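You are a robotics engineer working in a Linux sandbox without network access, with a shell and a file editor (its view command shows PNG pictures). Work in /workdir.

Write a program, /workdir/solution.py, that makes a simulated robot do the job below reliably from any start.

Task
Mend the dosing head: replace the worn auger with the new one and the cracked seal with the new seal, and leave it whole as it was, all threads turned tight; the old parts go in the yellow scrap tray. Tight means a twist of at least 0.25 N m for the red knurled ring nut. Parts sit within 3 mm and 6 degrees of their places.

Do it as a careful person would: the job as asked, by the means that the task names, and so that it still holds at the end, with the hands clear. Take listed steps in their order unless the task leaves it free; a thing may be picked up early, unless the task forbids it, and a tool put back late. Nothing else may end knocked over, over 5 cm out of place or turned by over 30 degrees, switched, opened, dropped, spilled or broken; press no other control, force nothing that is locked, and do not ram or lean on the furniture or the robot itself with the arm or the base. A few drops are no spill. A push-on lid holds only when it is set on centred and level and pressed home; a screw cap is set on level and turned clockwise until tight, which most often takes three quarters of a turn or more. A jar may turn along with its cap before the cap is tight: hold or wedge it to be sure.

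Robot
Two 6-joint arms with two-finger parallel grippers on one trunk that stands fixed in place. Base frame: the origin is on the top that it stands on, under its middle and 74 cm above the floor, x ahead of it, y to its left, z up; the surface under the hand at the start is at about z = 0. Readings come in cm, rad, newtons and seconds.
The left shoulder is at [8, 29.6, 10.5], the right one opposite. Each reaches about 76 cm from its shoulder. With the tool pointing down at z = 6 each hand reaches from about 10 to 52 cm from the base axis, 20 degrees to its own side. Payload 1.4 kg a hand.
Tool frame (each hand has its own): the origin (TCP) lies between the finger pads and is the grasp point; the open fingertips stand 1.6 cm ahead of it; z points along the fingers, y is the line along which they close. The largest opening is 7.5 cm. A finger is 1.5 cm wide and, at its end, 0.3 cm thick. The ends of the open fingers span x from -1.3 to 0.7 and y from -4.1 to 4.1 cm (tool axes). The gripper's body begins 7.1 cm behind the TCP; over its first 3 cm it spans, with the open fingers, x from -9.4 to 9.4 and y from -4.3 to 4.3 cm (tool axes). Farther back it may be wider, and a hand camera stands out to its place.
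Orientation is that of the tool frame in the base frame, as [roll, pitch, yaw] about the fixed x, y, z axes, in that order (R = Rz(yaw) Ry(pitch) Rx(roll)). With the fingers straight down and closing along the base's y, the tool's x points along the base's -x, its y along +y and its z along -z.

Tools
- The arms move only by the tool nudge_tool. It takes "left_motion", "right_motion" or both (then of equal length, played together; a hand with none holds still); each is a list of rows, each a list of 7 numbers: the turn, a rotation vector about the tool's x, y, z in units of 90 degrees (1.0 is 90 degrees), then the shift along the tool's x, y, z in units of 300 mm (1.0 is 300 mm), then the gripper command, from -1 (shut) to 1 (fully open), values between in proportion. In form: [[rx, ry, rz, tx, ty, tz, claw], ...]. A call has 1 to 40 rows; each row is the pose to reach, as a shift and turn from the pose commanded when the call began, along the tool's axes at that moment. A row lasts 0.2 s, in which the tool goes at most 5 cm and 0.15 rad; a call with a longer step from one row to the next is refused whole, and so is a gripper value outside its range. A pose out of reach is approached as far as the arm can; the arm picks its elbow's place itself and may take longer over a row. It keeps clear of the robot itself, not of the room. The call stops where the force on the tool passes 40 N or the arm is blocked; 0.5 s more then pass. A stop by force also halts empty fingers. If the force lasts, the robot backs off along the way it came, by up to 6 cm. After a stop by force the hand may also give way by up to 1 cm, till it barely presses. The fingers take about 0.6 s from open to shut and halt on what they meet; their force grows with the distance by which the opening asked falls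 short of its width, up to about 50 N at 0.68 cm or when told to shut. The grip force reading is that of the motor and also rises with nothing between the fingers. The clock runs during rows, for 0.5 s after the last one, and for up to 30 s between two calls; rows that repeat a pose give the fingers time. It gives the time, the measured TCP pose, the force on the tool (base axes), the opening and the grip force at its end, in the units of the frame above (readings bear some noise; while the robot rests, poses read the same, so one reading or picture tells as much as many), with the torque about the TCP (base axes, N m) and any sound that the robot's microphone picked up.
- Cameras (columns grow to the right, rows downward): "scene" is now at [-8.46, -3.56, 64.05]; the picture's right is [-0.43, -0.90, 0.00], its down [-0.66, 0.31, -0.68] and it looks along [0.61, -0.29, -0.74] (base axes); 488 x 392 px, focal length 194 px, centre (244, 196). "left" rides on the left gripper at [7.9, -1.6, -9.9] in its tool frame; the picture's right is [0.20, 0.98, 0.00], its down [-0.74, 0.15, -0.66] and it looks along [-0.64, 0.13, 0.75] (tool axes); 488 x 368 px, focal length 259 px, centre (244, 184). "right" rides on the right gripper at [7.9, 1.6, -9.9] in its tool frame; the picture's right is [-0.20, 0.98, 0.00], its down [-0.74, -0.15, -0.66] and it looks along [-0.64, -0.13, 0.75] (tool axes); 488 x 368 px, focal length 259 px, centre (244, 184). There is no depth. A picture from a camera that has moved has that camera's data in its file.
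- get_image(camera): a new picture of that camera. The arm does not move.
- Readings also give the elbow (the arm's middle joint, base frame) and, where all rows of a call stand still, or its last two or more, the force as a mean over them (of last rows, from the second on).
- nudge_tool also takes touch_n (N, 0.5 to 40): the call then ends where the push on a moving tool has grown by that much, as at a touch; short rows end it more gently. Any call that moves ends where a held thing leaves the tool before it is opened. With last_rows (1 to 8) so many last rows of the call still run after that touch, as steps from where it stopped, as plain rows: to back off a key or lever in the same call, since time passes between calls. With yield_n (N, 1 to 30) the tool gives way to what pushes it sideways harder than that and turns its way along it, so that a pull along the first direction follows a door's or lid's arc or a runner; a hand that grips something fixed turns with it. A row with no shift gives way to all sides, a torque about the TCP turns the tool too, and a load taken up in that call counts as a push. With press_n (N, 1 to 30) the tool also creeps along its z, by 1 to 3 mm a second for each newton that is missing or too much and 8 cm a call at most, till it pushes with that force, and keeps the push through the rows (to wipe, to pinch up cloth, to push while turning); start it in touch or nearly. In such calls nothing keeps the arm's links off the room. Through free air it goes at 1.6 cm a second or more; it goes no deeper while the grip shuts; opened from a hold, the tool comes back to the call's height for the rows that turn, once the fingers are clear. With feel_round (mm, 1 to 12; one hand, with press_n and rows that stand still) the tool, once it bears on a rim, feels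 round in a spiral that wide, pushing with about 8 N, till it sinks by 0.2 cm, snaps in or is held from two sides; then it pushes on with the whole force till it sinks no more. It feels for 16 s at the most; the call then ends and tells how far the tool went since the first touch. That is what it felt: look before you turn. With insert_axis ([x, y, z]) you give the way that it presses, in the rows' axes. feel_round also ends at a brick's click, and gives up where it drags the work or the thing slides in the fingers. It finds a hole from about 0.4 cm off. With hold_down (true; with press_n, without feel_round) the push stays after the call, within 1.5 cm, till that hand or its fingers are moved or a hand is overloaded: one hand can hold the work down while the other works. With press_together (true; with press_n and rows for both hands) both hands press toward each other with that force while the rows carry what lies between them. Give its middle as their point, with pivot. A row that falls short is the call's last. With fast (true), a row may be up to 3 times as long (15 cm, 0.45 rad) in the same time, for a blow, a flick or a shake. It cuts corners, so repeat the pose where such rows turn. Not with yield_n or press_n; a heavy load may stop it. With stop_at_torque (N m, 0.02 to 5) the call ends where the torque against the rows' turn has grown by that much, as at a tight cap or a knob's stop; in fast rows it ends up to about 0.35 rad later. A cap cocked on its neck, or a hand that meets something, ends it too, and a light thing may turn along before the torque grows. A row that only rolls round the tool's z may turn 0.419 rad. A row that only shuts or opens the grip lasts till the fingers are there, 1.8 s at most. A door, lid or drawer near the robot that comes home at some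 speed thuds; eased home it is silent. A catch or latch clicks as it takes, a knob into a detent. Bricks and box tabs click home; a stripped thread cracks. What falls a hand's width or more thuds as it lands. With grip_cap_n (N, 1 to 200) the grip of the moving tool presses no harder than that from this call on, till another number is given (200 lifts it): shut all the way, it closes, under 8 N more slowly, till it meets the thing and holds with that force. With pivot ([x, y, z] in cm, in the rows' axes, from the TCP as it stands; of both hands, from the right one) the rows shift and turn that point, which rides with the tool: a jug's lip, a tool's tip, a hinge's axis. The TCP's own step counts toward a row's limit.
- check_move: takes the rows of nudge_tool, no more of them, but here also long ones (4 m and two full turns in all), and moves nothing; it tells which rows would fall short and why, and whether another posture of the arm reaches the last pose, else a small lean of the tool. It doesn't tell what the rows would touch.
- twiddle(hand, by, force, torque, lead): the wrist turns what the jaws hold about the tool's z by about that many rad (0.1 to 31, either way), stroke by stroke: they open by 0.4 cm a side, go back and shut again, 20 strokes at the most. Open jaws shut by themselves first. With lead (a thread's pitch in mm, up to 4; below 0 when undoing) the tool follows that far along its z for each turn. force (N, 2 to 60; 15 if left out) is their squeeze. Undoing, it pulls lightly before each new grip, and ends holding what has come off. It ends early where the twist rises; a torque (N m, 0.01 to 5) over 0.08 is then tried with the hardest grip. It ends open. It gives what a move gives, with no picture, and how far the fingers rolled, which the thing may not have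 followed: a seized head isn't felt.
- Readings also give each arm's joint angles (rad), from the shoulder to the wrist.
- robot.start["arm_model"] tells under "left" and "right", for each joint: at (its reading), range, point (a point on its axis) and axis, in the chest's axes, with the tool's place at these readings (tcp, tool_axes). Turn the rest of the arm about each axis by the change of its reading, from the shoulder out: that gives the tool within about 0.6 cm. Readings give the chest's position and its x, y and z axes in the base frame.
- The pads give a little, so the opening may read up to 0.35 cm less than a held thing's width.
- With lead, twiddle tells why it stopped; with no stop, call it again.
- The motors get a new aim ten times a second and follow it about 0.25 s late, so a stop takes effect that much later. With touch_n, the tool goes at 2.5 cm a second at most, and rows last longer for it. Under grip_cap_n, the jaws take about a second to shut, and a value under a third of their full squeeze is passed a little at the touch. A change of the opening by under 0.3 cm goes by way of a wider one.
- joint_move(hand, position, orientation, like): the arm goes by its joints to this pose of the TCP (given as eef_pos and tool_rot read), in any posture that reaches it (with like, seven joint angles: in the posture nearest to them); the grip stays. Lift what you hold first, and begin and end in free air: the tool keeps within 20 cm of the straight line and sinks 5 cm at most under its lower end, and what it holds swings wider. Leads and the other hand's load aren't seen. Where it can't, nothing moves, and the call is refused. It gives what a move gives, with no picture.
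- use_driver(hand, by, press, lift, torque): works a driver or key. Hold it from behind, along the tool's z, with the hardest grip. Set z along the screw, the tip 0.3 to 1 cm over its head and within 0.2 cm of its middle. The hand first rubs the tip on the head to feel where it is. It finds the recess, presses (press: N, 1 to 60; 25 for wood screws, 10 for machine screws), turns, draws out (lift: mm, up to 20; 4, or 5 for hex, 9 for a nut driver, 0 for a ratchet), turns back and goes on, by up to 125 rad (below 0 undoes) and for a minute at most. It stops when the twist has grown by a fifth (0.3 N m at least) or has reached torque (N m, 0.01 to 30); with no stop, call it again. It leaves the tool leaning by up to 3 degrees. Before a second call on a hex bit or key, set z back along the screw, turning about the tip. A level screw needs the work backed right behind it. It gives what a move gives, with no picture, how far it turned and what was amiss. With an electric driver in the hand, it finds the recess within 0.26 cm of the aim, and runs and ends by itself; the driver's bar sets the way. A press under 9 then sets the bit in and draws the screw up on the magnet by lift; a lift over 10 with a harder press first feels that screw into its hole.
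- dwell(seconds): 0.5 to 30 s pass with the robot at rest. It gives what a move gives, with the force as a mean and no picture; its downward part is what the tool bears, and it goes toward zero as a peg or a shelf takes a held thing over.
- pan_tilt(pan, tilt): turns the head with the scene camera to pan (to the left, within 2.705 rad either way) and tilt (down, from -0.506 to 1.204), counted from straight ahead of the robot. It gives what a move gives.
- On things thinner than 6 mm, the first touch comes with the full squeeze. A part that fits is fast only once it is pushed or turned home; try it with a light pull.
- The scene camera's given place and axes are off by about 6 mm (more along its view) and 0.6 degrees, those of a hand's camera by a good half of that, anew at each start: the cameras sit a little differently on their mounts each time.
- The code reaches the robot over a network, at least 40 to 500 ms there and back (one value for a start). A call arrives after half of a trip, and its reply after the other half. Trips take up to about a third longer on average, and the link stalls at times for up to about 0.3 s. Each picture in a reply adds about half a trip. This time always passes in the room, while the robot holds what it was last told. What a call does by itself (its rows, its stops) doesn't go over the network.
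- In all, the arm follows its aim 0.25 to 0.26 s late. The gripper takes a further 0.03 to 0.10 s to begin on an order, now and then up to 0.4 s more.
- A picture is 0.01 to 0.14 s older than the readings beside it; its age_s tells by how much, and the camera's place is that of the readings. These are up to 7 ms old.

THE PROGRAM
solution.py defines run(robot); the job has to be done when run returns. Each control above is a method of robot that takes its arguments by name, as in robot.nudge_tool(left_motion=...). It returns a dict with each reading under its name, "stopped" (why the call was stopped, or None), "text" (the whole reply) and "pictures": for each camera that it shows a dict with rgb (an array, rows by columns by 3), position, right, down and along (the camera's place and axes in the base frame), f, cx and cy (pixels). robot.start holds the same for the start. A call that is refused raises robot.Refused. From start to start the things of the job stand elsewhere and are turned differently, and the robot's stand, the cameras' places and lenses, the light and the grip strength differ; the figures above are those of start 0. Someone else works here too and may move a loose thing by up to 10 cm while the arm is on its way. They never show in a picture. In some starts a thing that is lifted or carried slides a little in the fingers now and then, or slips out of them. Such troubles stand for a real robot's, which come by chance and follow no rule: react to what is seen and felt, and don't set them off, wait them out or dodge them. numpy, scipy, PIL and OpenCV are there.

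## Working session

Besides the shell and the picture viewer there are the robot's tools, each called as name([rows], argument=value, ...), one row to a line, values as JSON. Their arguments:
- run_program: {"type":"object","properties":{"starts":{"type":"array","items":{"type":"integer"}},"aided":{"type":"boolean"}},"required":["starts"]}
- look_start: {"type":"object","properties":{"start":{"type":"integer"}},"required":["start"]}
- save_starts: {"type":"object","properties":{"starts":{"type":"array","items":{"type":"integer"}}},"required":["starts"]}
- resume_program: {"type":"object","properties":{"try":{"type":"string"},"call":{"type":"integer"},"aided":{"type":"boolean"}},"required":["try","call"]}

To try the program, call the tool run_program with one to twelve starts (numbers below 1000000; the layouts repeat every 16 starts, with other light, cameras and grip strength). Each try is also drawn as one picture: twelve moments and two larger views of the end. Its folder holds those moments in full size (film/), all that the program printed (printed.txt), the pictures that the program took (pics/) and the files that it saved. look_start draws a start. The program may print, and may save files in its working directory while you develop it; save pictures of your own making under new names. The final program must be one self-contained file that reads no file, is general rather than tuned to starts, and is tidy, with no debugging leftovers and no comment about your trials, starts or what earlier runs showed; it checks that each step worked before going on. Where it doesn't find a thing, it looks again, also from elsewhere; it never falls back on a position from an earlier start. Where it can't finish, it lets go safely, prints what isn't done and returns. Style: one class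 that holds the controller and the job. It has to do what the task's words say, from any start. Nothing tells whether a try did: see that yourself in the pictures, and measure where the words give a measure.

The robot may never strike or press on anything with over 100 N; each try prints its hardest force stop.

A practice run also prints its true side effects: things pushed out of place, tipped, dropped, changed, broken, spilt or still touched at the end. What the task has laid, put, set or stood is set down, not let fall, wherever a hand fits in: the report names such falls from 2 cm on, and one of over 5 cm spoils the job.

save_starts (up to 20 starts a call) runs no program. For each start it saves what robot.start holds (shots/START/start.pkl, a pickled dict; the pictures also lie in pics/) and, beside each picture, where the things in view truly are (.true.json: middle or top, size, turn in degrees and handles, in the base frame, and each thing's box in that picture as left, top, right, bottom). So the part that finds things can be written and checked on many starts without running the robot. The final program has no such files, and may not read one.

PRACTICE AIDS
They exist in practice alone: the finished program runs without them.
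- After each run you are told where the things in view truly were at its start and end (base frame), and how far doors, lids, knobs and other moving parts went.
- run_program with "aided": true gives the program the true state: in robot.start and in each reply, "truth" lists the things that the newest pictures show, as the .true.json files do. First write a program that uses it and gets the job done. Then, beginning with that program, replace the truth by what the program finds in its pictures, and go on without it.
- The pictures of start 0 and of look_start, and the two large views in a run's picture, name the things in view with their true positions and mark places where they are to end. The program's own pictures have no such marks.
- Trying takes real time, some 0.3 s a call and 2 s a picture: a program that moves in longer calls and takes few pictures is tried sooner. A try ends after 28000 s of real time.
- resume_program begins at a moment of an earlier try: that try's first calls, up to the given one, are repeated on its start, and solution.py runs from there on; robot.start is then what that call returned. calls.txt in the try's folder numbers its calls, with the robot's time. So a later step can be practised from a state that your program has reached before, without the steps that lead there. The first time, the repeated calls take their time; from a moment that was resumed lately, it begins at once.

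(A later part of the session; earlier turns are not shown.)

View /workdir/pics/z.png

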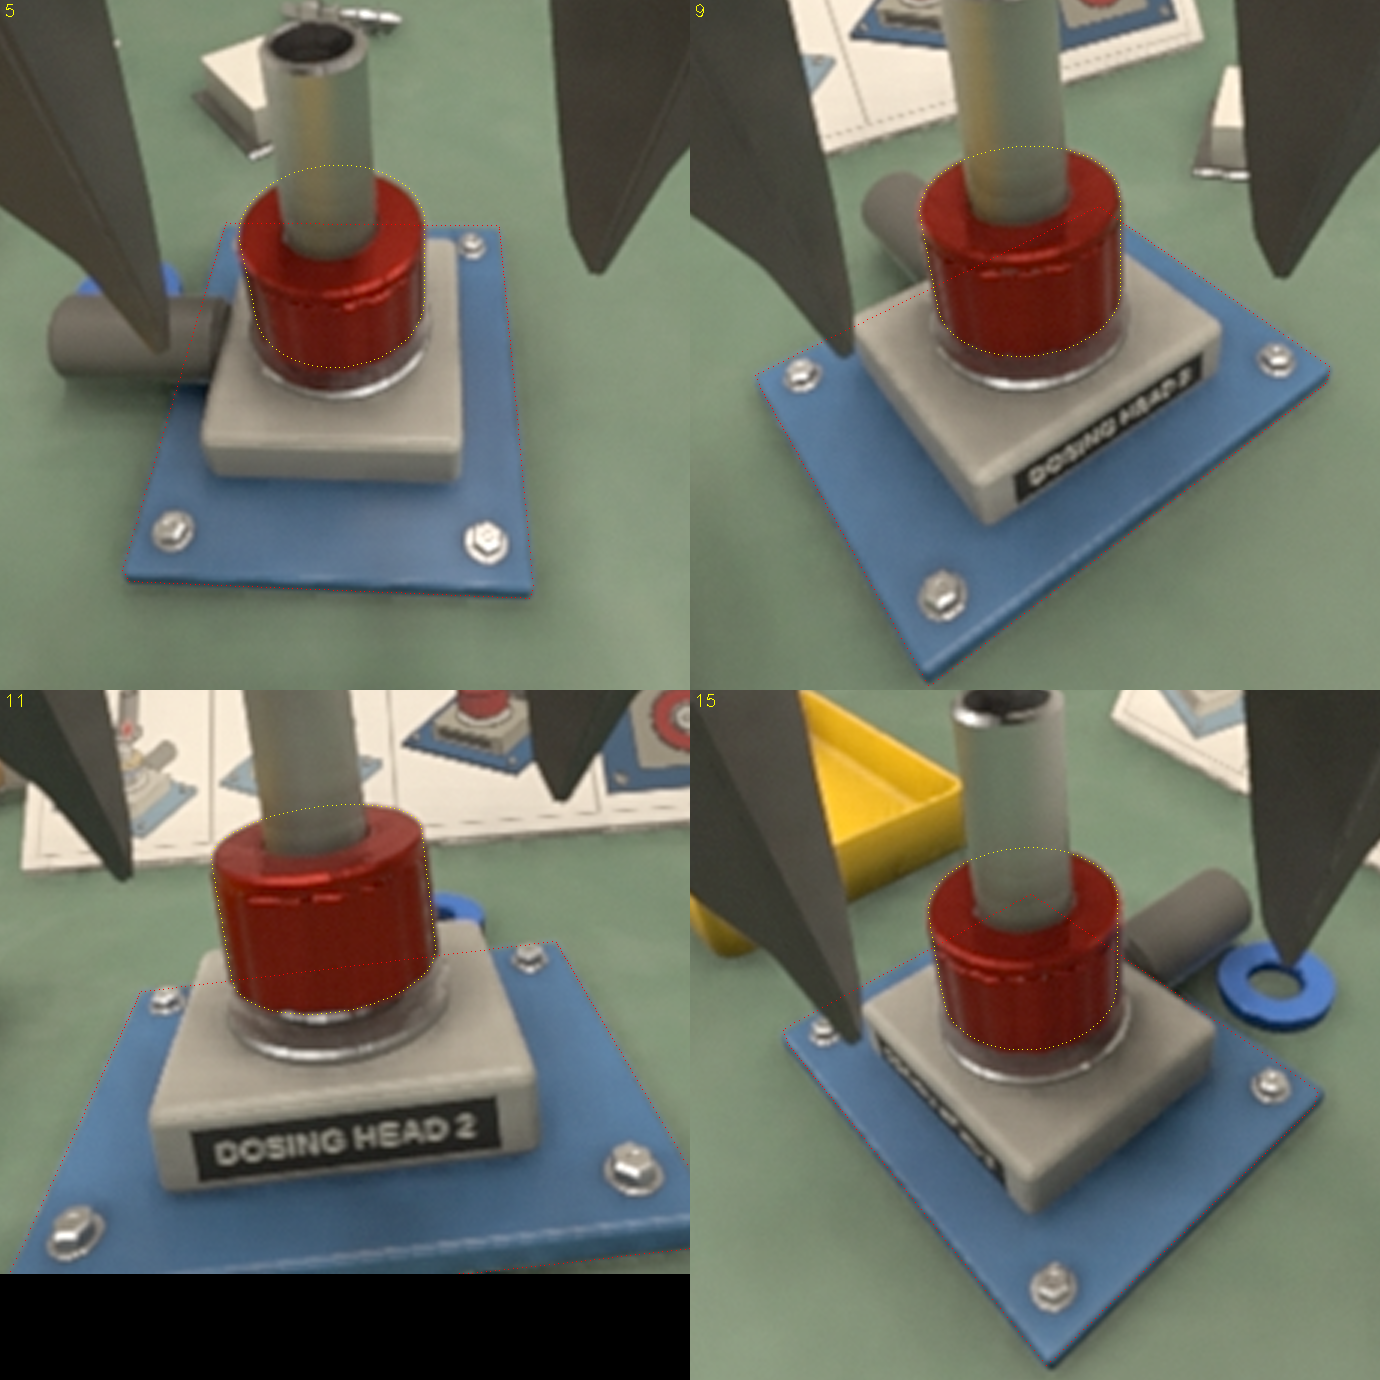

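```bash
cd /workdir; ls; ls src dev runs; wc -l src/*.py; cat src/a_base.py src/a_parts.py
```

```text
dev
pics
runs
shots
solution.py
src
start0
dev:
__pycache__
build.sh
col.py
crop.py
ctl.py
ctl2.py
ctl3.py
dv.py
f1.py
f2.py
job.py
k1.py
kin.py
lay.py
sheet.py
t1.py
t2.pkl
t2.py
t3.py
t4.py
tips.py
v0.py
v1.pkl
v1.py
v2.pkl
v2.py
v3.py
v4.py
v5.py
vis.py

runs:
002_start7
003_start7
004_start7
005_start7
006_start7
007_start7
008_start3
008_start7
009_start7
010_start0
010_start10
010_start13
010_start15
010_start2
010_start5
011_start7
012_start7
013_start7
014_start7
015_start7
016_start7
017_start7
018_start0
018_start12
018_start13
018_start2
018_start5
018_start7

src:
a_base.py
a_parts.py
b_pic.py
c_arm.py
d_see.py
   89 src/a_base.py
   14 src/a_parts.py
  153 src/b_pic.py
  222 src/c_arm.py
  119 src/d_see.py
  597 total
"""Mend the dosing head with the right arm.

Lengths are in cm and angles in rad. A pose is a 4 x 4 matrix. A part's own z runs along its
axis, from its foot upward; the head's own frame lies on the table, under its spigot.
"""
import itertools
from types import SimpleNamespace

import cv2
import numpy as np
from scipy.optimize import least_squares
from scipy.spatial.transform import Rotation

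X, Y, Z = np.eye(3)
DEG = np.pi / 180

# The arm
JOINTS = [0, 1, 3, 4, 5, 6]                             # those of the seven readings that move
PLAY = np.array([8, 13, 16, 16, 14, 12]) * 1e-3         # lag of each joint from its friction
STIFFNESS = np.array([80, 80, 80, 10, 10, 10.0])        # N m / rad
FULL_GAP = 7.5
TIP = 1.6                                               # the fingertips, ahead of the TCP
# A finger's cross-sections: far edge, near edge, thickness and place along the tool's z
FINGER = [(-0.5, 0.75, 0.3, 1.6), (-1.4, 0.8, 0.4, 0.5), (-3, 0.9, 0.7, -1.3),
          (-6, 1.1, 1.4, -4), (-9.4, 1.3, 2.2, -5.3)]


# ---------------------------------------------------------------- geometry

def frame(place=(0, 0, 0), turn=(0, 0, 0)):
    pose = np.eye(4)
    pose[:3, :3] = cv2.Rodrigues(np.array(turn, float))[0]
    pose[:3, 3] = place
    return pose


def inverse(pose):
    return np.linalg.inv(pose)


def put(pose, points):
    return np.asarray(points) @ pose[:3, :3].T + pose[:3, 3]


def moved(pose, shift=(0, 0, 0), turn=(0, 0, 0)):
    """The pose shifted, and turned about its own origin, both in base axes."""
    return frame(pose[:3, 3] + shift, turn) @ frame(-pose[:3, 3]) @ pose


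def between(start, end):
    """The shift and turn that moved() needs to get from start to end."""
    turn = Rotation.from_matrix(end[:3, :3] @ start[:3, :3].T).as_rotvec()
    return np.r_[end[:3, 3] - start[:3, 3], turn]


def hand(place, heading, lean=0.0):
    """A tool pose, fingers down and leaning toward the heading, the camera on the other side."""
    return frame(place, heading * Z) @ frame(turn=(np.pi - lean) * Y)


def norm(vector, axis=-1):
    return np.linalg.norm(vector, axis=axis)


def bearing(vector):
    return np.arctan2(vector[1], vector[0])


def toward(angle):
    return np.array([np.cos(angle), np.sin(angle), 0.0])


def wrapped(angle, period=2 * np.pi):
    return (angle + period / 2) % period - period / 2


def box(half_x, half_y, foot, top):
    return np.array(list(itertools.product((-half_x, half_x), (-half_y, half_y), (foot, top))))


def lathe(*profile, sides=48):
    """The corners of a turned body, from (radius, height) pairs."""
    round_ = toward_all(np.arange(sides) * 2 * np.pi / sides)
    return np.vstack([radius * round_ + height * Z for radius, height in profile])


def toward_all(angles):
    return np.c_[np.cos(angles), np.sin(angles), 0 * angles]


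# ---------------------------------------------------------------- the things

PLATE = box(7.49, 5.95, 0, 0.79)
NECK_TOP, RING_HEIGHT, SOCKET_TOP = 5.2, 0.8, 7.3
NUT_FOOT, NUT_HEIGHT, NUT_RISE = 4.4, 3.4, 0.6
NUT = lathe((2.8, 0), (2.8, NUT_HEIGHT))
RING = lathe((2.03, 0), (2.03, RING_HEIGHT))
TUBE_FOOT, TUBE_LENGTH = 6.8, 7.2

# Views of the head for calibration: heading from the arm's own, lean, distance and height
SURVEY = [(0, 8, 8, 16), (-50, 8, 8, 15), (-30, 38, 7, 11.5), (0, 15, 7.5, 12),
          (35, 38, 7, 11.5), (50, 8, 8, 15), (85, 12, 8, 13.5)]
```

```bash
cd /workdir; cat src/b_pic.py
```

```text
# ---------------------------------------------------------------- pictures

def camera_pose(picture):
    pose = frame(picture["position"])
    axes = np.array([picture["right"], picture["down"], picture["along"]]).T
    pose[:3, :3] = Rotation.from_matrix(axes).as_matrix()
    return pose


def project(view, points):
    seen = put(inverse(view.pose), points)
    return view.centre + view.focal * seen[..., :2] / np.maximum(seen[..., 2:], 0.01)


def on_level(view, pixels, height):
    """Where the lines of sight through these pixels meet the level plane at that height."""
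    flat = (np.asarray(pixels, float) - view.centre) / view.focal
    rays = np.concatenate([flat, np.ones_like(flat[..., :1])], -1) @ view.pose[:3, :3].T
    eye = view.pose[:3, 3]
    return eye + rays * (height - eye[2]) / np.minimum(rays[..., 2:], -1e-3)


def sample(image, pixels):
    """The image's values at a rows by columns array of pixel places, 0 outside it."""
    pixels = np.clip(pixels - 0.5, -9, 9999).astype(np.float32)
    return cv2.remap(image.astype(np.float32), pixels[..., 0], pixels[..., 1], cv2.INTER_LINEAR)


def tints(rgb):
    """How much redder and bluer than green each pixel is, whatever its brightness."""
    level = np.log(cv2.GaussianBlur(rgb, (0, 0), 0.7) + 6)
    return level[..., 0] - level[..., 1], level[..., 2] - level[..., 1]


def colours(red, blue):
    """Masks of the materials, from tints counted from the table's own."""
    table = (abs(red) < 0.1) & (abs(blue) < 0.16)
    plate = (blue > 0.25) & (blue - red > 0.3)
    return {
        "table": table,
        "plate": plate,
        "ground": table | plate,
        "blue": (blue > 0.64) & (red < -0.2),
        "red": (red > 0.95) & (blue > -0.6),
        "yellow": (blue < -1.15) & (red > 0.2) & (red < 0.8),
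        "brass": (blue < -0.45) & (red > 0.1) & (red < 0.7),
        "tan": (blue < -0.17) & (blue > -0.6) & (red > 0.2) & (red < 0.55),
        "rust": (blue < -0.2) & (red > 0.5) & (red < 1.1),
        "steel": (red > 0.11) & (red < 0.4) & (blue > -0.1) & (blue < 0.3),
    }


def silhouette(view, bodies, pose, fine=1):
    """A mask of these convex bodies, with so many points to a pixel each way."""
    mask = np.zeros(np.array(view.rgb.shape[:2]) * fine, np.uint8)
    for corners in bodies:
        pixels = np.clip(project(view, put(pose, corners)), -3000, 3000) * fine - 0.5
        cv2.fillConvexPoly(mask, cv2.convexHull(np.int32(pixels * 16)), 1, shift=4)
    return mask


def outline(view, bodies, pose, spacing=2.0):
    """Points (in the part's frame) and outward normals along the outline of convex bodies."""
    points, normals = [], []
    for corners in bodies:
        pixels = np.clip(project(view, put(pose, corners)), -3000, 3000)
        first = cv2.convexHull(pixels.astype(np.float32), returnPoints=False)[:, 0]
        second = np.roll(first, -1)
        sides = pixels[second] - pixels[first]
        lengths = norm(sides) + 1e-9
        places = np.arange(spacing / 2, lengths.sum(), spacing)
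        side = np.searchsorted(lengths.cumsum(), places)
        rest = ((lengths.cumsum()[side] - places) / lengths[side])[:, None]
        points.append(corners[first[side]] * rest + corners[second[side]] * (1 - rest))
        normals.append(sides[side, ::-1] * [1, -1] / lengths[side, None])
    points, normals = np.vstack(points), np.vstack(normals)
    if len(bodies) > 1 and len(points):
        beyond = project(view, put(pose, points))[:, None] + normals[:, None] * [[0.8], [2.5]]
        outer = sample(silhouette(view, bodies, pose, 3), beyond * 3).max(1) < 0.5
        points, normals = points[outer], normals[outer]
    return points, normals


def edges_near(view, inside, outside, pixels, normals, reach):
    """Along each normal, the place where the inside mask gives way to the outside mask."""
    steps = np.arange(-reach - 4, reach + 4.01, 0.5)
    lines = pixels[:, None] + normals[:, None] * steps[None, :, None]
    inner, outer, rgb = sample(inside, lines), sample(outside, lines), sample(view.rgb, lines)
    score = np.stack([inner[:, k - 6:k - 2].mean(1) * outer[:, k + 3:k + 7].mean(1)
                      - 0.15 * abs(inner[:, k] - 0.5) - 0.01 * abs(steps[k])
                      for k in range(8, len(steps) - 8)], 1)
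    best = score.argmax(1) + 8
    ramp = rgb[np.arange(len(best))[:, None], best[:, None] + np.arange(-6, 7)]
    beyond = ramp[:, -2:].mean(1, keepdims=True)
    contrast = ramp[:, :2].mean(1, keepdims=True) - beyond
    share = ((ramp - beyond) * contrast).sum(2) / ((contrast ** 2).sum(2) + 1e-6)
    offset = steps[best] + (np.clip(share[:, 2:-2], -0.2, 1.2).sum(1) - 4.5) * 0.5
    return pixels + normals * offset[:, None], score.max(1) > 0.55


def fit(view, shapes, start, freedom, reaches=(6, 3, 2, 2)):
    """Move a part from its start pose till its outline lies on the picture's edges.

    shapes lists (convex bodies, mask inside, mask outside). The columns of freedom are the
    shifts and turns that the part may take, each as large as the doubt about it.
    """
    amounts = np.zeros(freedom.shape[1])
    pose = start
    for reach in reaches:
        matches, count = [], 0
        for bodies, inside, outside in shapes:
            points, normals = outline(view, bodies, pose)
            if len(points) == 0:
                return SimpleNamespace(pose=start, points=0, share=0.0)
            pixels = project(view, put(pose, points))
            edges, found = edges_near(view, inside, outside, pixels, normals, reach)
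            matches.append((points[found], normals[found], edges[found]))
            count += len(points)
        points, normals, edges = (np.vstack(column) for column in zip(*matches))
        for _ in range(4):
            world = put(pose, points)
            miss = ((project(view, world) - edges) * normals).sum(1)
            seen = put(inverse(view.pose), world)
            slope = np.c_[normals, -(normals * seen[:, :2]).sum(1) / seen[:, 2]]
            slope = (slope * view.focal / seen[:, 2:]) @ view.pose[:3, :3].T
            slope = np.c_[slope, np.cross(world - pose[:3, 3], slope)] @ freedom
            weighted = slope.T / (1 + (miss / max(0.5, reach / 4)) ** 2)
            certainty = weighted @ slope + np.eye(len(amounts))
            amounts = amounts - np.linalg.solve(certainty, weighted @ miss + amounts)
            pose = moved(start, *np.split(freedom @ amounts, 2))
    good = int((abs(miss) < 0.8).sum())
    doubt = freedom @ np.linalg.solve(certainty, freedom.T)
    return SimpleNamespace(pose=pose, points=good, share=good / count, doubt=doubt)


def freedoms(shift, turn=(0, 0, 0), axes=np.eye(3)):
    """The freedom for fit(), from doubts along and about these axes."""
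    return np.kron(np.eye(2), axes) @ np.diag(np.r_[np.ones(3) * shift, np.ones(3) * turn])


def fingertip(views, guess):
    """The pixel of the fingertip near the guess; it is the same in all these views."""
    half, fine = 30, 6
    u, v = guess.astype(int)
    patch = np.median([view.rgb[v - half:v + half, u - half:u + half].max(2) for view in views], 0)
    limit = np.percentile(patch, [4, 60]).mean()
    dark = cv2.resize(patch, None, fx=fine, fy=fine, interpolation=cv2.INTER_CUBIC) < limit
    labels = cv2.connectedComponents(dark.astype(np.uint8))[1]
    rows, columns = np.nonzero(labels == np.bincount(labels[-1], minlength=2)[1:].argmax() + 1)
    end = rows < rows.min() + 2 * fine
    return np.array([u - half + (columns[end].mean() + 0.5) / fine, v - half + rows.min() / fine])
```

```bash
cd /workdir; cat src/c_arm.py src/d_see.py; cat dev/dv.py; cat dev/build.sh; cat solution.py
```

```text
class Mender:
    """The right arm's controller, its sight and the job."""

    def __init__(self, robot):
        self.robot = robot
        model = robot.start["arm_model"]["right"]
        chest = np.array(robot.start["chest position"])
        self.model_joints = np.array(model["at"])[JOINTS]
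        self.ranges = np.array(model["range"])[JOINTS]
        self.pivots = np.array(model["point"])[JOINTS] + chest
        self.axes = np.array(model["axis"])[JOINTS]
        self.axes /= norm(self.axes)[:, None]
        self.model_tool = frame(np.array(model["tcp"]) + chest,
                                Rotation.from_matrix(np.transpose(model["tool_axes"])).as_rotvec())
        self.base = self.pivots[0] * [1, 1, 0]
        self.zero = np.zeros(6)         # true joint angles less their readings
        self.lead = np.zeros(6)         # commanded joint angles less the true ones
        self.claw = 1.0
        self.note(robot.start)
        self.given_mount = inverse(self.pose) @ camera_pose(robot.start["pictures"]["right"])
        self.mount = self.given_mount   # the hand camera in the tool frame
        self.table_tint = {}
        self.views = []
        self.head = None
        self.held = None                # the part in the fingers, and its pose in the tool frame
        self.posts = {}                 # upright things to keep clear of: place, radius, height

    # ------------------------------------------------------------ kinematics

    def chain(self, joints):
        """The tool's pose, and a point and the direction of each joint's axis."""
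        pose, pivots, axes = np.eye(4), [], []
        for pivot, axis, angle in zip(self.pivots, self.axes, joints - self.model_joints):
            pivots.append(put(pose, pivot))
            axes.append(pose[:3, :3] @ axis)
            link = frame(turn=axis * angle)
            link[:3, 3] = pivot - link[:3, :3] @ pivot
            pose = pose @ link
        return pose @ self.model_tool, np.array(pivots), np.array(axes)

    def forward(self, joints):
        return self.chain(joints)[0]

    def jacobian(self, joints, point=(0, 0, 0)):
        pose, pivots, axes = self.chain(joints)
        return pose, np.vstack([np.cross(axes, put(pose, point) - pivots).T, axes.T])

    def solve(self, pose, joints):
        """The joint angles for a pose that lie nearest to those given, or None."""
        weights = np.array([1, 1, 1, 20, 20, 20])
        for _ in range(40):
            reached, slope = self.jacobian(joints)
            miss, slope = between(reached, pose) * weights, slope * weights[:, None]
            if norm(miss) < 2e-3:
                return joints
            step = np.linalg.solve(slope.T @ slope + 0.5 * np.eye(6), slope.T @ miss)
            joints = joints + step * min(1, 0.4 / abs(step).max())
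        return None

    def posture(self, pose, margin=0.05):
        """The joint angles for a pose, or None if the arm cannot take it."""
        seed = np.array([self.heading(pose[:3, 3]), 0.1, 1.8, 1.1, np.pi / 2, 0])
        joints = self.solve(pose, seed)
        if joints is None or norm((put(pose @ self.mount, [0, 0, 0]) - self.base)[:2]) < 10:
            return None
        joints[5] = wrapped(joints[5])
        low, high = self.ranges.T + self.zero
        return joints if ((joints > low + margin) & (joints < high - margin)).all() else None

    def heading(self, place):
        return bearing(place - self.base)

    # ------------------------------------------------------------ motion

    def note(self, reply):
        self.reply = reply
        self.gap = reply["right_finger_gap"]
        self.force = np.array(reply.get("right_mean force", reply["right_wrist_force"]))
        turn = Rotation.from_euler("xyz", reply["right_tool_rot"]).as_rotvec()
        self.note_pose(frame(reply["right_eef_pos"], turn))

    def note_pose(self, read):
        self.joints = self.solve(read, np.array(self.reply["right_joint angles"])[JOINTS]) + self.zero
        self.pose = self.forward(self.joints)

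    def play(self, aims, **options):
        """Command these joint angles in turn. Returns False if the arm was stopped."""
        last, steps = self.joints + self.lead, []
        for aim in aims:
            change = between(self.forward(last), self.forward(aim))
            widest = 0.39 if abs(aim - last)[:5].max() < 1e-9 else 0.14
            count = int(max(norm(change[:3]) / 4.5, norm(change[3:]) / widest)) + 1
            steps.extend(np.linspace(last, aim, count + 1)[1:])
            last = aim
        for first in range(0, len(steps), 40):
            origin, rows = inverse(self.forward(self.joints + self.lead - self.zero)), []
            for aim in steps[first:first + 40]:
                row = between(np.eye(4), origin @ self.forward(aim - self.zero))
                rows.append([*(row[3:] / (np.pi / 2)), *(row[:3] / 30), self.claw])
            self.note(self.robot.nudge_tool(right_motion=rows, **options))
            if self.reply["stopped"] or any("out of reach" in key for key in self.reply):
                self.lead = np.zeros(6)
                return False
            self.lead = aim - self.joints
        return True

    def track(self, way, push=None, **options):
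        """Go through these joint angles, each joint led by its friction lag.

        push is a force (N) and a point of the tool: the joints are wound up by as much more as
        it takes to bear on that point with that force.
        """
        lead, run, last, aims = np.clip(self.lead, -PLAY, PLAY), np.zeros(6), self.joints, []
        for index, joints in enumerate(way):
            step, last = joints - last, joints
            run = np.where(run * step > 0, run + step, step)
            lead = np.where(abs(run) > 0.002, PLAY * np.sign(run), lead)
            aims.append(joints + lead)
            if push is not None:
                torque = self.jacobian(joints, push[1])[1][:3].T @ push[0] / 100
                aims[-1] += torque / STIFFNESS * min(1, (index + 1) / 3)
        done = self.play(aims + aims[-1:], **options)
        if done and push is None and abs(self.lead).max() < 0.07:
            self.lead = np.where(abs(run) > 0.02, PLAY * np.sign(run), np.clip(self.lead, -PLAY, PLAY))
        return done

    @staticmethod
    def paces(change, step):
        """The shares of a move at which its rows lie; a brisk one is eased to its end."""
        rows = max(norm(change[:3]) / step, norm(change[3:]) / 0.09, 0.01)
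        if rows < 0.7 or step < 1:
            return np.linspace(0, 1, int(rows) + 2)[1:]
        return np.r_[np.linspace(0, rows - 0.6, int(rows - 0.6) + 2)[1:], rows - 0.15, rows] / rows

    def through(self, poses, **options):
        way = [self.joints]
        for pose in poses:
            way.append(self.solve(pose, way[-1]))
            if way[-1] is None:
                raise RuntimeError("a pose is out of reach")
        return self.track(way[1:], **options)

    def line(self, goal, step=2.5, **options):
        """Move the tool straight to the goal, by step (cm) a row."""
        change = between(self.pose, goal)
        return self.through([moved(self.pose, *np.split(change * share, 2))
                             for share in self.paces(change, step)], **options)

    def settle(self, goal, within=0.07, tries=3):
        """Take up what is left to the goal, turning back as few joints as will do."""
        weights = np.array([1, 1, 1, 5, 5, 5])
        for _ in range(tries):
            miss = between(self.pose, goal) * weights
            if norm(miss[:3]) < within and norm(miss[3:]) < max(within, 0.07):
                return
            slope = self.jacobian(self.joints)[1] * weights[:, None]
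            lead, choices = np.clip(self.lead, -PLAY, PLAY), []
            for used in np.array(list(itertools.product((0, 1), repeat=6)))[1:]:
                part = slope * used
                step = np.linalg.solve(part.T @ part + 2 * np.eye(6), part.T @ miss)
                slack = used * (PLAY - np.sign(step) * lead)
                risk = (0.15 * slack + 0.001 * used) * norm(slope, 0)
                cost = norm(slope @ step - miss) ** 2 + norm(risk) ** 2
                choices.append((cost, step + 0.85 * np.sign(step) * slack))
            before = self.joints
            self.play([before + lead + min(choices, key=lambda choice: choice[0])[1]] * 2)
            shift = self.joints - before
            self.lead = np.where(abs(shift) > 0.003, PLAY * np.sign(shift), np.clip(self.lead, -PLAY, PLAY))

    def grip(self, gap, force=200):
        """Set the fingers to this opening; 0 shuts them on what lies between, with that force."""
        self.claw = float(np.clip(2 * gap / FULL_GAP - 1, -1, 1))
        self.play([self.joints + self.lead] * 2, grip_cap_n=force)

    def hand_points(self, gap=FULL_GAP):
        """Points on the fingers, the gripper's body and the camera, in the tool frame."""
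        fingers = [(x, side * (gap / 2 + out), z) for far, near, thick, z in FINGER
                   for x in np.linspace(far, near, 3) for side in (-1, 1) for out in (0, thick)]
        body = [(x, y, -7.1) for x in (-3.5, 0, 3.5) for y in (-5, -2.5, 0, 2.5, 5)]
        return np.vstack([fingers, body, box(2, 2.2, -11.5, -9) + [8.3, 1.6, 0]])

    def raised(self, pose, height):
        """A posture with the TCP over the pose at that height, leaning outward as needed."""
        across = np.cross(toward(self.heading(pose[:3, 3])), Z)
        for lean in np.arange(0, 61, 5) * DEG:
            joints = self.posture(moved(pose, Z * max(0, height - pose[2, 3]), across * lean))
            if joints is not None:
                return joints
        return None

    def crossing(self, start, end):
        change = between(self.forward(start), self.forward(end))
        change[3:] = Z * max(norm(change[3:]), 0.7 * abs(end - start).max())
        return [start + (end - start) * share for share in self.paces(change, 3.0)]

    def travel(self, goal):
        """Go to a pose in free air: up, across no higher than is safe, and down."""
        end = self.posture(goal, 0.03)
        if end is None:
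            raise RuntimeError("a pose is out of reach")
        points = self.hand_points(self.gap)
        if self.held:
            points = np.vstack([points, put(self.held.pose, self.held.hull)])
        for height in np.arange(min(self.pose[2, 3], goal[2, 3]), 30, 1.5):
            ends = [self.raised(self.pose, height), self.raised(goal, height)]
            if ends[0] is None or ends[1] is None:
                continue
            across = self.crossing(*ends)
            swept = np.vstack([put(self.forward(joints), points) for joints in ends + across])
            if self.is_clear(swept):
                way = self.crossing(self.joints, ends[0]) + across + self.crossing(ends[1], end)
                way = [b for a, b in zip([self.joints] + way, way) if abs(b - a).max() > 1e-3]
                if not self.track(way + [end]):
                    raise RuntimeError(f"the arm was stopped on its way: {self.reply['stopped']}")
                return
        raise RuntimeError("there is no clear way for the hand")

    def is_clear(self, points, floor=4.5, margin=1.3):
        return points[:, 2].min() > floor and not any(
            ((norm(points[:, :2] - place[:2]) < radius + margin) & (points[:, 2] < height + margin)).any()
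            for place, radius, height in self.posts.values())

    # ------------------------------------------------------------ sight

    def look(self, camera="right"):
        picture = self.robot.get_image(camera=camera)["pictures"][camera]
        view = SimpleNamespace(rgb=picture["rgb"].astype(np.float32), focal=picture["f"],
                               centre=np.array([picture["cx"], picture["cy"]]),
                               pose=camera_pose(picture), reading=None, gap=self.gap)
        red, blue = tints(view.rgb)
        if camera not in self.table_tint:
            green = (red < -0.08) & (blue < -0.05) & (red + blue < -0.25)
            self.table_tint[camera] = np.median(red[green]), np.median(blue[green])
        view.masks = colours(red - self.table_tint[camera][0], blue - self.table_tint[camera][1])
        view.open = np.ones(red.shape, bool)
        if camera == "right":
            self.note_pose(view.pose @ inverse(self.given_mount))
            view.reading = self.joints - self.zero
            view.pose = self.pose @ self.mount
        self.views.append(view)
        return view

    def match(self, view, inside, outside, level, core, rim, headings):
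        """How well each place on a level shows a shape of one mask within a rim of another.

        core and rim are masks over a pattern's own coordinates. Returns the places, and at each
        the best score and its heading.
        """
        cell = 0.25
        places = np.dstack([*np.meshgrid(*[np.arange(-20, 62, cell), np.arange(-30, 45, cell)]),
                            np.zeros((300, 328))]) + self.base + Z * level
        pixels = project(view, places)
        inner, outer = sample(inside, pixels), sample(outside, pixels)
        x, y = np.meshgrid(*[np.arange(-10, 10.01, cell)] * 2)
        scores = []
        for heading in headings:
            along, across = x * np.cos(heading) + y * np.sin(heading), y * np.cos(heading) - x * np.sin(heading)
            kernels = [np.float32(shape(along, across)) for shape in (core, rim)]
            scores.append(np.prod([cv2.filter2D(image, -1, kernel / kernel.sum())
                                   for image, kernel in zip((inner, outer), kernels)], 0))
        return places, np.max(scores, 0), np.asarray(headings)[np.argmax(scores, 0)]

    def find_head(self):
        """Find the head's blue plate with the scene camera, moving the arm if it is in the way."""
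        def within(x, y):
            return lambda along, across: (abs(along) < x) & (abs(across) < y)

        for heading in (None, -30 * DEG, 60 * DEG):
            if heading is not None:
                self.travel(hand(self.base + 24 * toward(heading) + Z * 22, heading, 20 * DEG))
            view = self.look("scene")
            places, scores, headings = self.match(
                view, view.masks["plate"], view.masks["table"], 0.8,
                lambda *at: within(7.4, 5.9)(*at) & ~within(4.6, 3.9)(*at),
                lambda *at: within(9, 7.5)(*at) & ~within(7.8, 6.3)(*at), np.arange(0, 180, 5) * DEG)
            best = np.unravel_index(scores.argmax(), scores.shape)
            if scores[best] > 0.25:
                self.head = frame(places[best] * [1, 1, 0], headings[best] * Z)
                self.posts["head"] = self.head[:3, 3], 3.2, TUBE_FOOT + TUBE_LENGTH
                return
        raise RuntimeError("the dosing head was not found")

    def sight_head(self, view, rough):
        """Fit the closed head in a picture, allowing for an arm that is not yet calibrated."""
        start, masks = self.head, view.masks
        if rough:
            nut = project(view, put(start, Z * (NUT_FOOT + NUT_HEIGHT / 2)))
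            _, _, sizes, middles = cv2.connectedComponentsWithStats(np.uint8(masks["red"]))
            blob = np.argmin(norm(middles - nut)[1:] + 1000 * (sizes[1:, 4] < 900)) + 1
            start = moved(start, np.subtract(*on_level(view, [middles[blob], nut], NUT_FOOT + 2)))
        shapes = [([PLATE], masks["plate"], masks["table"]),
                  ([NUT + Z * NUT_FOOT], masks["red"], ~masks["red"] & (view.rgb.max(2) > 60))]
        return fit(view, shapes, start, freedoms(2.0, 0.1), (16, 10, 6, 3, 2, 2))

    def calibrate(self):
        """Find the joints' zeros, the hand camera's true mount and the head's place."""
        sightings, first_guess = [], self.head
        for offset, lean, distance, height in SURVEY:
            heading = self.heading(self.head[:3, 3]) + offset * DEG
            place = self.head[:3, 3] - distance * toward(heading) + Z * height
            self.travel(self.forward(self.raised(hand(place, heading, lean * DEG), height)))
            view = self.look()
            seen = self.sight_head(view, rough=not sightings)
            if seen.points > 110:
                doubt = 0.5 * seen.doubt + np.diag([0.08] * 3 + [0.003] * 3) ** 2
                sightings.append((view, inverse(view.pose) @ seen.pose,
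                                  np.linalg.inv(np.linalg.cholesky(doubt))))
                self.adjust(sightings, first_guess)
        if len(sightings) < 4:
            raise RuntimeError("the hand camera did not get enough good views of the head")

    def adjust(self, sightings, first_guess):
        """Fit the zeros, the mount and the head to the sightings and to the fingertips' pixels."""
        doubts = np.r_[0.01, 0.02, 0.02, 0.03, 0.03, 0.06, [0.4] * 3, [0.007] * 3, 1.0, 1.0, 0.1]
        views = [view for view, _, _ in sightings]
        tips = np.array([[0.75, side * (self.gap / 2 + 0.155), 1.58] for side in (-1, 1)])
        eye = SimpleNamespace(pose=self.mount, focal=views[0].focal, centre=views[0].centre)
        tip_pixels = [fingertip(views, guess) for guess in project(eye, tips)] if len(views) > 3 else None

        def model(amounts):
            zero, shift, turn, place, heading = np.split(amounts * doubts, [6, 9, 12, 14])
            return (zero, moved(self.given_mount, shift, turn),
                    moved(first_guess, np.r_[place, 0], heading * Z))

        def misses(amounts):
            zero, eye.pose, head = model(amounts)
            parts = [weights @ between(head, self.forward(view.reading + zero) @ eye.pose @ seen)
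                     for view, seen, weights in sightings]
            if tip_pixels is not None:
                parts.append((project(eye, tips) - tip_pixels).ravel() / 0.6)
            return np.concatenate(parts + [amounts])

        zero, self.mount, self.head = model(
            least_squares(misses, np.zeros(len(doubts)), loss="soft_l1", f_scale=2.5).x)
        self.joints = self.joints - self.zero + zero
        self.pose, self.zero = self.forward(self.joints), zero
        self.posts["head"] = self.head[:3, 3], *self.posts["head"][1:]
        for view in self.views:
            if view.reading is not None:
                view.pose = self.forward(view.reading + zero) @ self.mount
"""Development harness: logging, truth and checkpoints around the real class."""
import pickle, sys, time, glob, os
from job import *
import job
np.set_printoptions(precision=2, suppress=True, linewidth=170)
class Spy:
    def __init__(s, robot):
        s._r=robot; s.start=robot.start; s.n=0; s.truth={}; s.Refused=robot.Refused; s.last=None; s.t=0
    def __getattr__(s, name):
        f=getattr(s._r,name)
        def call(**kw):
            r=f(**kw); s.n+=1; s.t=r.get('time_s',s.t)
            if name=='get_image': s.truth={t['name']:t for t in r.get('truth',[]) if 'centre' in t}; s.last=r
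            return r
        return call
def fmt(x):
    if isinstance(x,np.ndarray) and x.shape==(4,4): return f"<{x[:3,3]} z{x[:3,2]} x{x[:3,0]}>"
    if isinstance(x,SimpleNamespace): return '{'+' '.join(f'{k}={fmt(v)}' for k,v in vars(x).items() if k in('pose','points','share','name','score'))+'}'
    if isinstance(x,(float,np.floating)): return f'{x:.2f}'
    if isinstance(x,(tuple,list)): return '('+', '.join(fmt(v) for v in x[:6])+')'
    return str(x)[:90]
class Dev(Mender):
    TRACE=()
    def __init__(s, robot, state=None):
        s.f=open('dev.txt','w'); spy=Spy(robot)
        if state:
            s.__dict__.update(pickle.load(open(state,'rb'))); spy.n=s.calls; s.robot=spy
        else: super().__init__(spy)
        for name in s.TRACE: s.trace(name)
    def trace(s,name):
        f=getattr(s,name)
        def g(*a,**k):
            r=f(*a,**k); s.say(name,*[fmt(x) for x in a],'->',fmt(r)); return r
        setattr(s,name,g)
    def say(s,*a): print(s.robot.n,f'{s.robot.t:.0f}s',*a,file=s.f,flush=True)
    def state(s,views=12):
        d={k:v for k,v in s.__dict__.items() if k not in('robot','f') and not callable(v)}; d['calls']=s.robot.n; d['views']=s.views[-views:] if views else []; return d
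    def save(s,tag):
        pickle.dump(s.state(),open(f'state_{tag}.pkl','wb')); s.say('SAVED',tag)
    def look(s,camera='right'):
        v=super().look(camera); v.n=s.robot.n; v.truth=s.robot.truth
        d=s.state(0); d['view']=SimpleNamespace(**{k:x for k,x in vars(v).items() if k not in('masks','rgb','open')},rgb=np.uint8(v.rgb)); d['camera']=camera
        pickle.dump(d,open(f'view{s.robot.n:03d}.pkl','wb')); return v
    def play(s,aims,**o):
        r=super().play(aims,**o)
        if not r: s.say('STOP',s.pose[:3,3],s.force,(s.reply['stopped'] or 'out of reach')[:110])
        for k,v in s.reply.items():
            if 'sound' in k or 'heard' in k: s.say('SOUND',k,v)
        return r
    def where(s,*a): s.say(*a,fmt(s.pose),'F',s.force,'T',s.reply['right_torque'],'gap',s.gap)
    def true(s,*names):
        for k,t in s.robot.truth.items():
            if any(n in k for n in names): s.say('    T',k,t['centre'],t['yaw'],t['tilt'])
def loadview(path):
    d=pickle.load(open(path,'rb')); m=Mender.__new__(Mender); m.__dict__.update(d); v=d['view']; v.rgb=np.float32(v.rgb)
    if hasattr(m,'classify'): m.classify(v,d['camera'])
    else:
        r,b=tints(v.rgb); t=m.table_tint[d['camera']]; v.masks=colours(r-t[0],b-t[1]); v.open=np.ones(r.shape,bool)
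    m.views=[v]
    return m,v
def draw(v,items,sc=3,crop=None):
    im=cv2.resize(np.uint8(255*(v.rgb[...,::-1]/255)**0.75),None,fx=sc,fy=sc,interpolation=cv2.INTER_CUBIC)
    for bodies,pose,col in items:
        P,_=outline(v,bodies,pose,1.5)
        for u,w in project(v,put(pose,P)):
            if abs(u)<2000 and abs(w)<2000: cv2.circle(im,(int(u*sc),int(w*sc)),0 if sc<4 else 1,col,-1)
    if crop is not None:
        u,w=(project(v,crop[0])*sc).astype(int); h=int(crop[1]*sc); im=cv2.copyMakeBorder(im,h*3,h*3,h*3,h*3,0)[max(0,w+2*h):max(0,w+2*h)+2*h,max(0,u+2*h):max(0,u+2*h)+2*h]
        if im.shape[:2]!=(2*h,2*h): im=np.zeros((2*h,2*h,3),np.uint8)
    im=im[::-1,::-1].copy() if v.reading is not None else im
    cv2.putText(im,str(getattr(v,'n','')),(4,16),0,0.55,(0,255,255),1); return im
def sheet(ims,cols,name='z'):
    ims=list(ims)
    while len(ims)%cols: ims.append(ims[0]*0)
    cv2.imwrite(f'/workdir/pics/{name}.png',np.vstack([np.hstack(ims[i:i+cols]) for i in range(0,len(ims),cols)]))
cat /workdir/src/[a-z]_*.py > /workdir/dev/job.py
import sys; sys.path.insert(0, '/workdir/dev')
from dv import *
class D(Dev):
    TRACE=('sight_head','find_head')
def run(robot):
    m=D(robot); m.find_head(); m.calibrate()
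    m.say('zero',np.degrees(m.zero),'mount',between(m.given_mount,m.mount)*[1,1,1,57,57,57],'head',fmt(m.head),'r',norm(m.head[:3,3]-m.base))
    m.save('cal')
```

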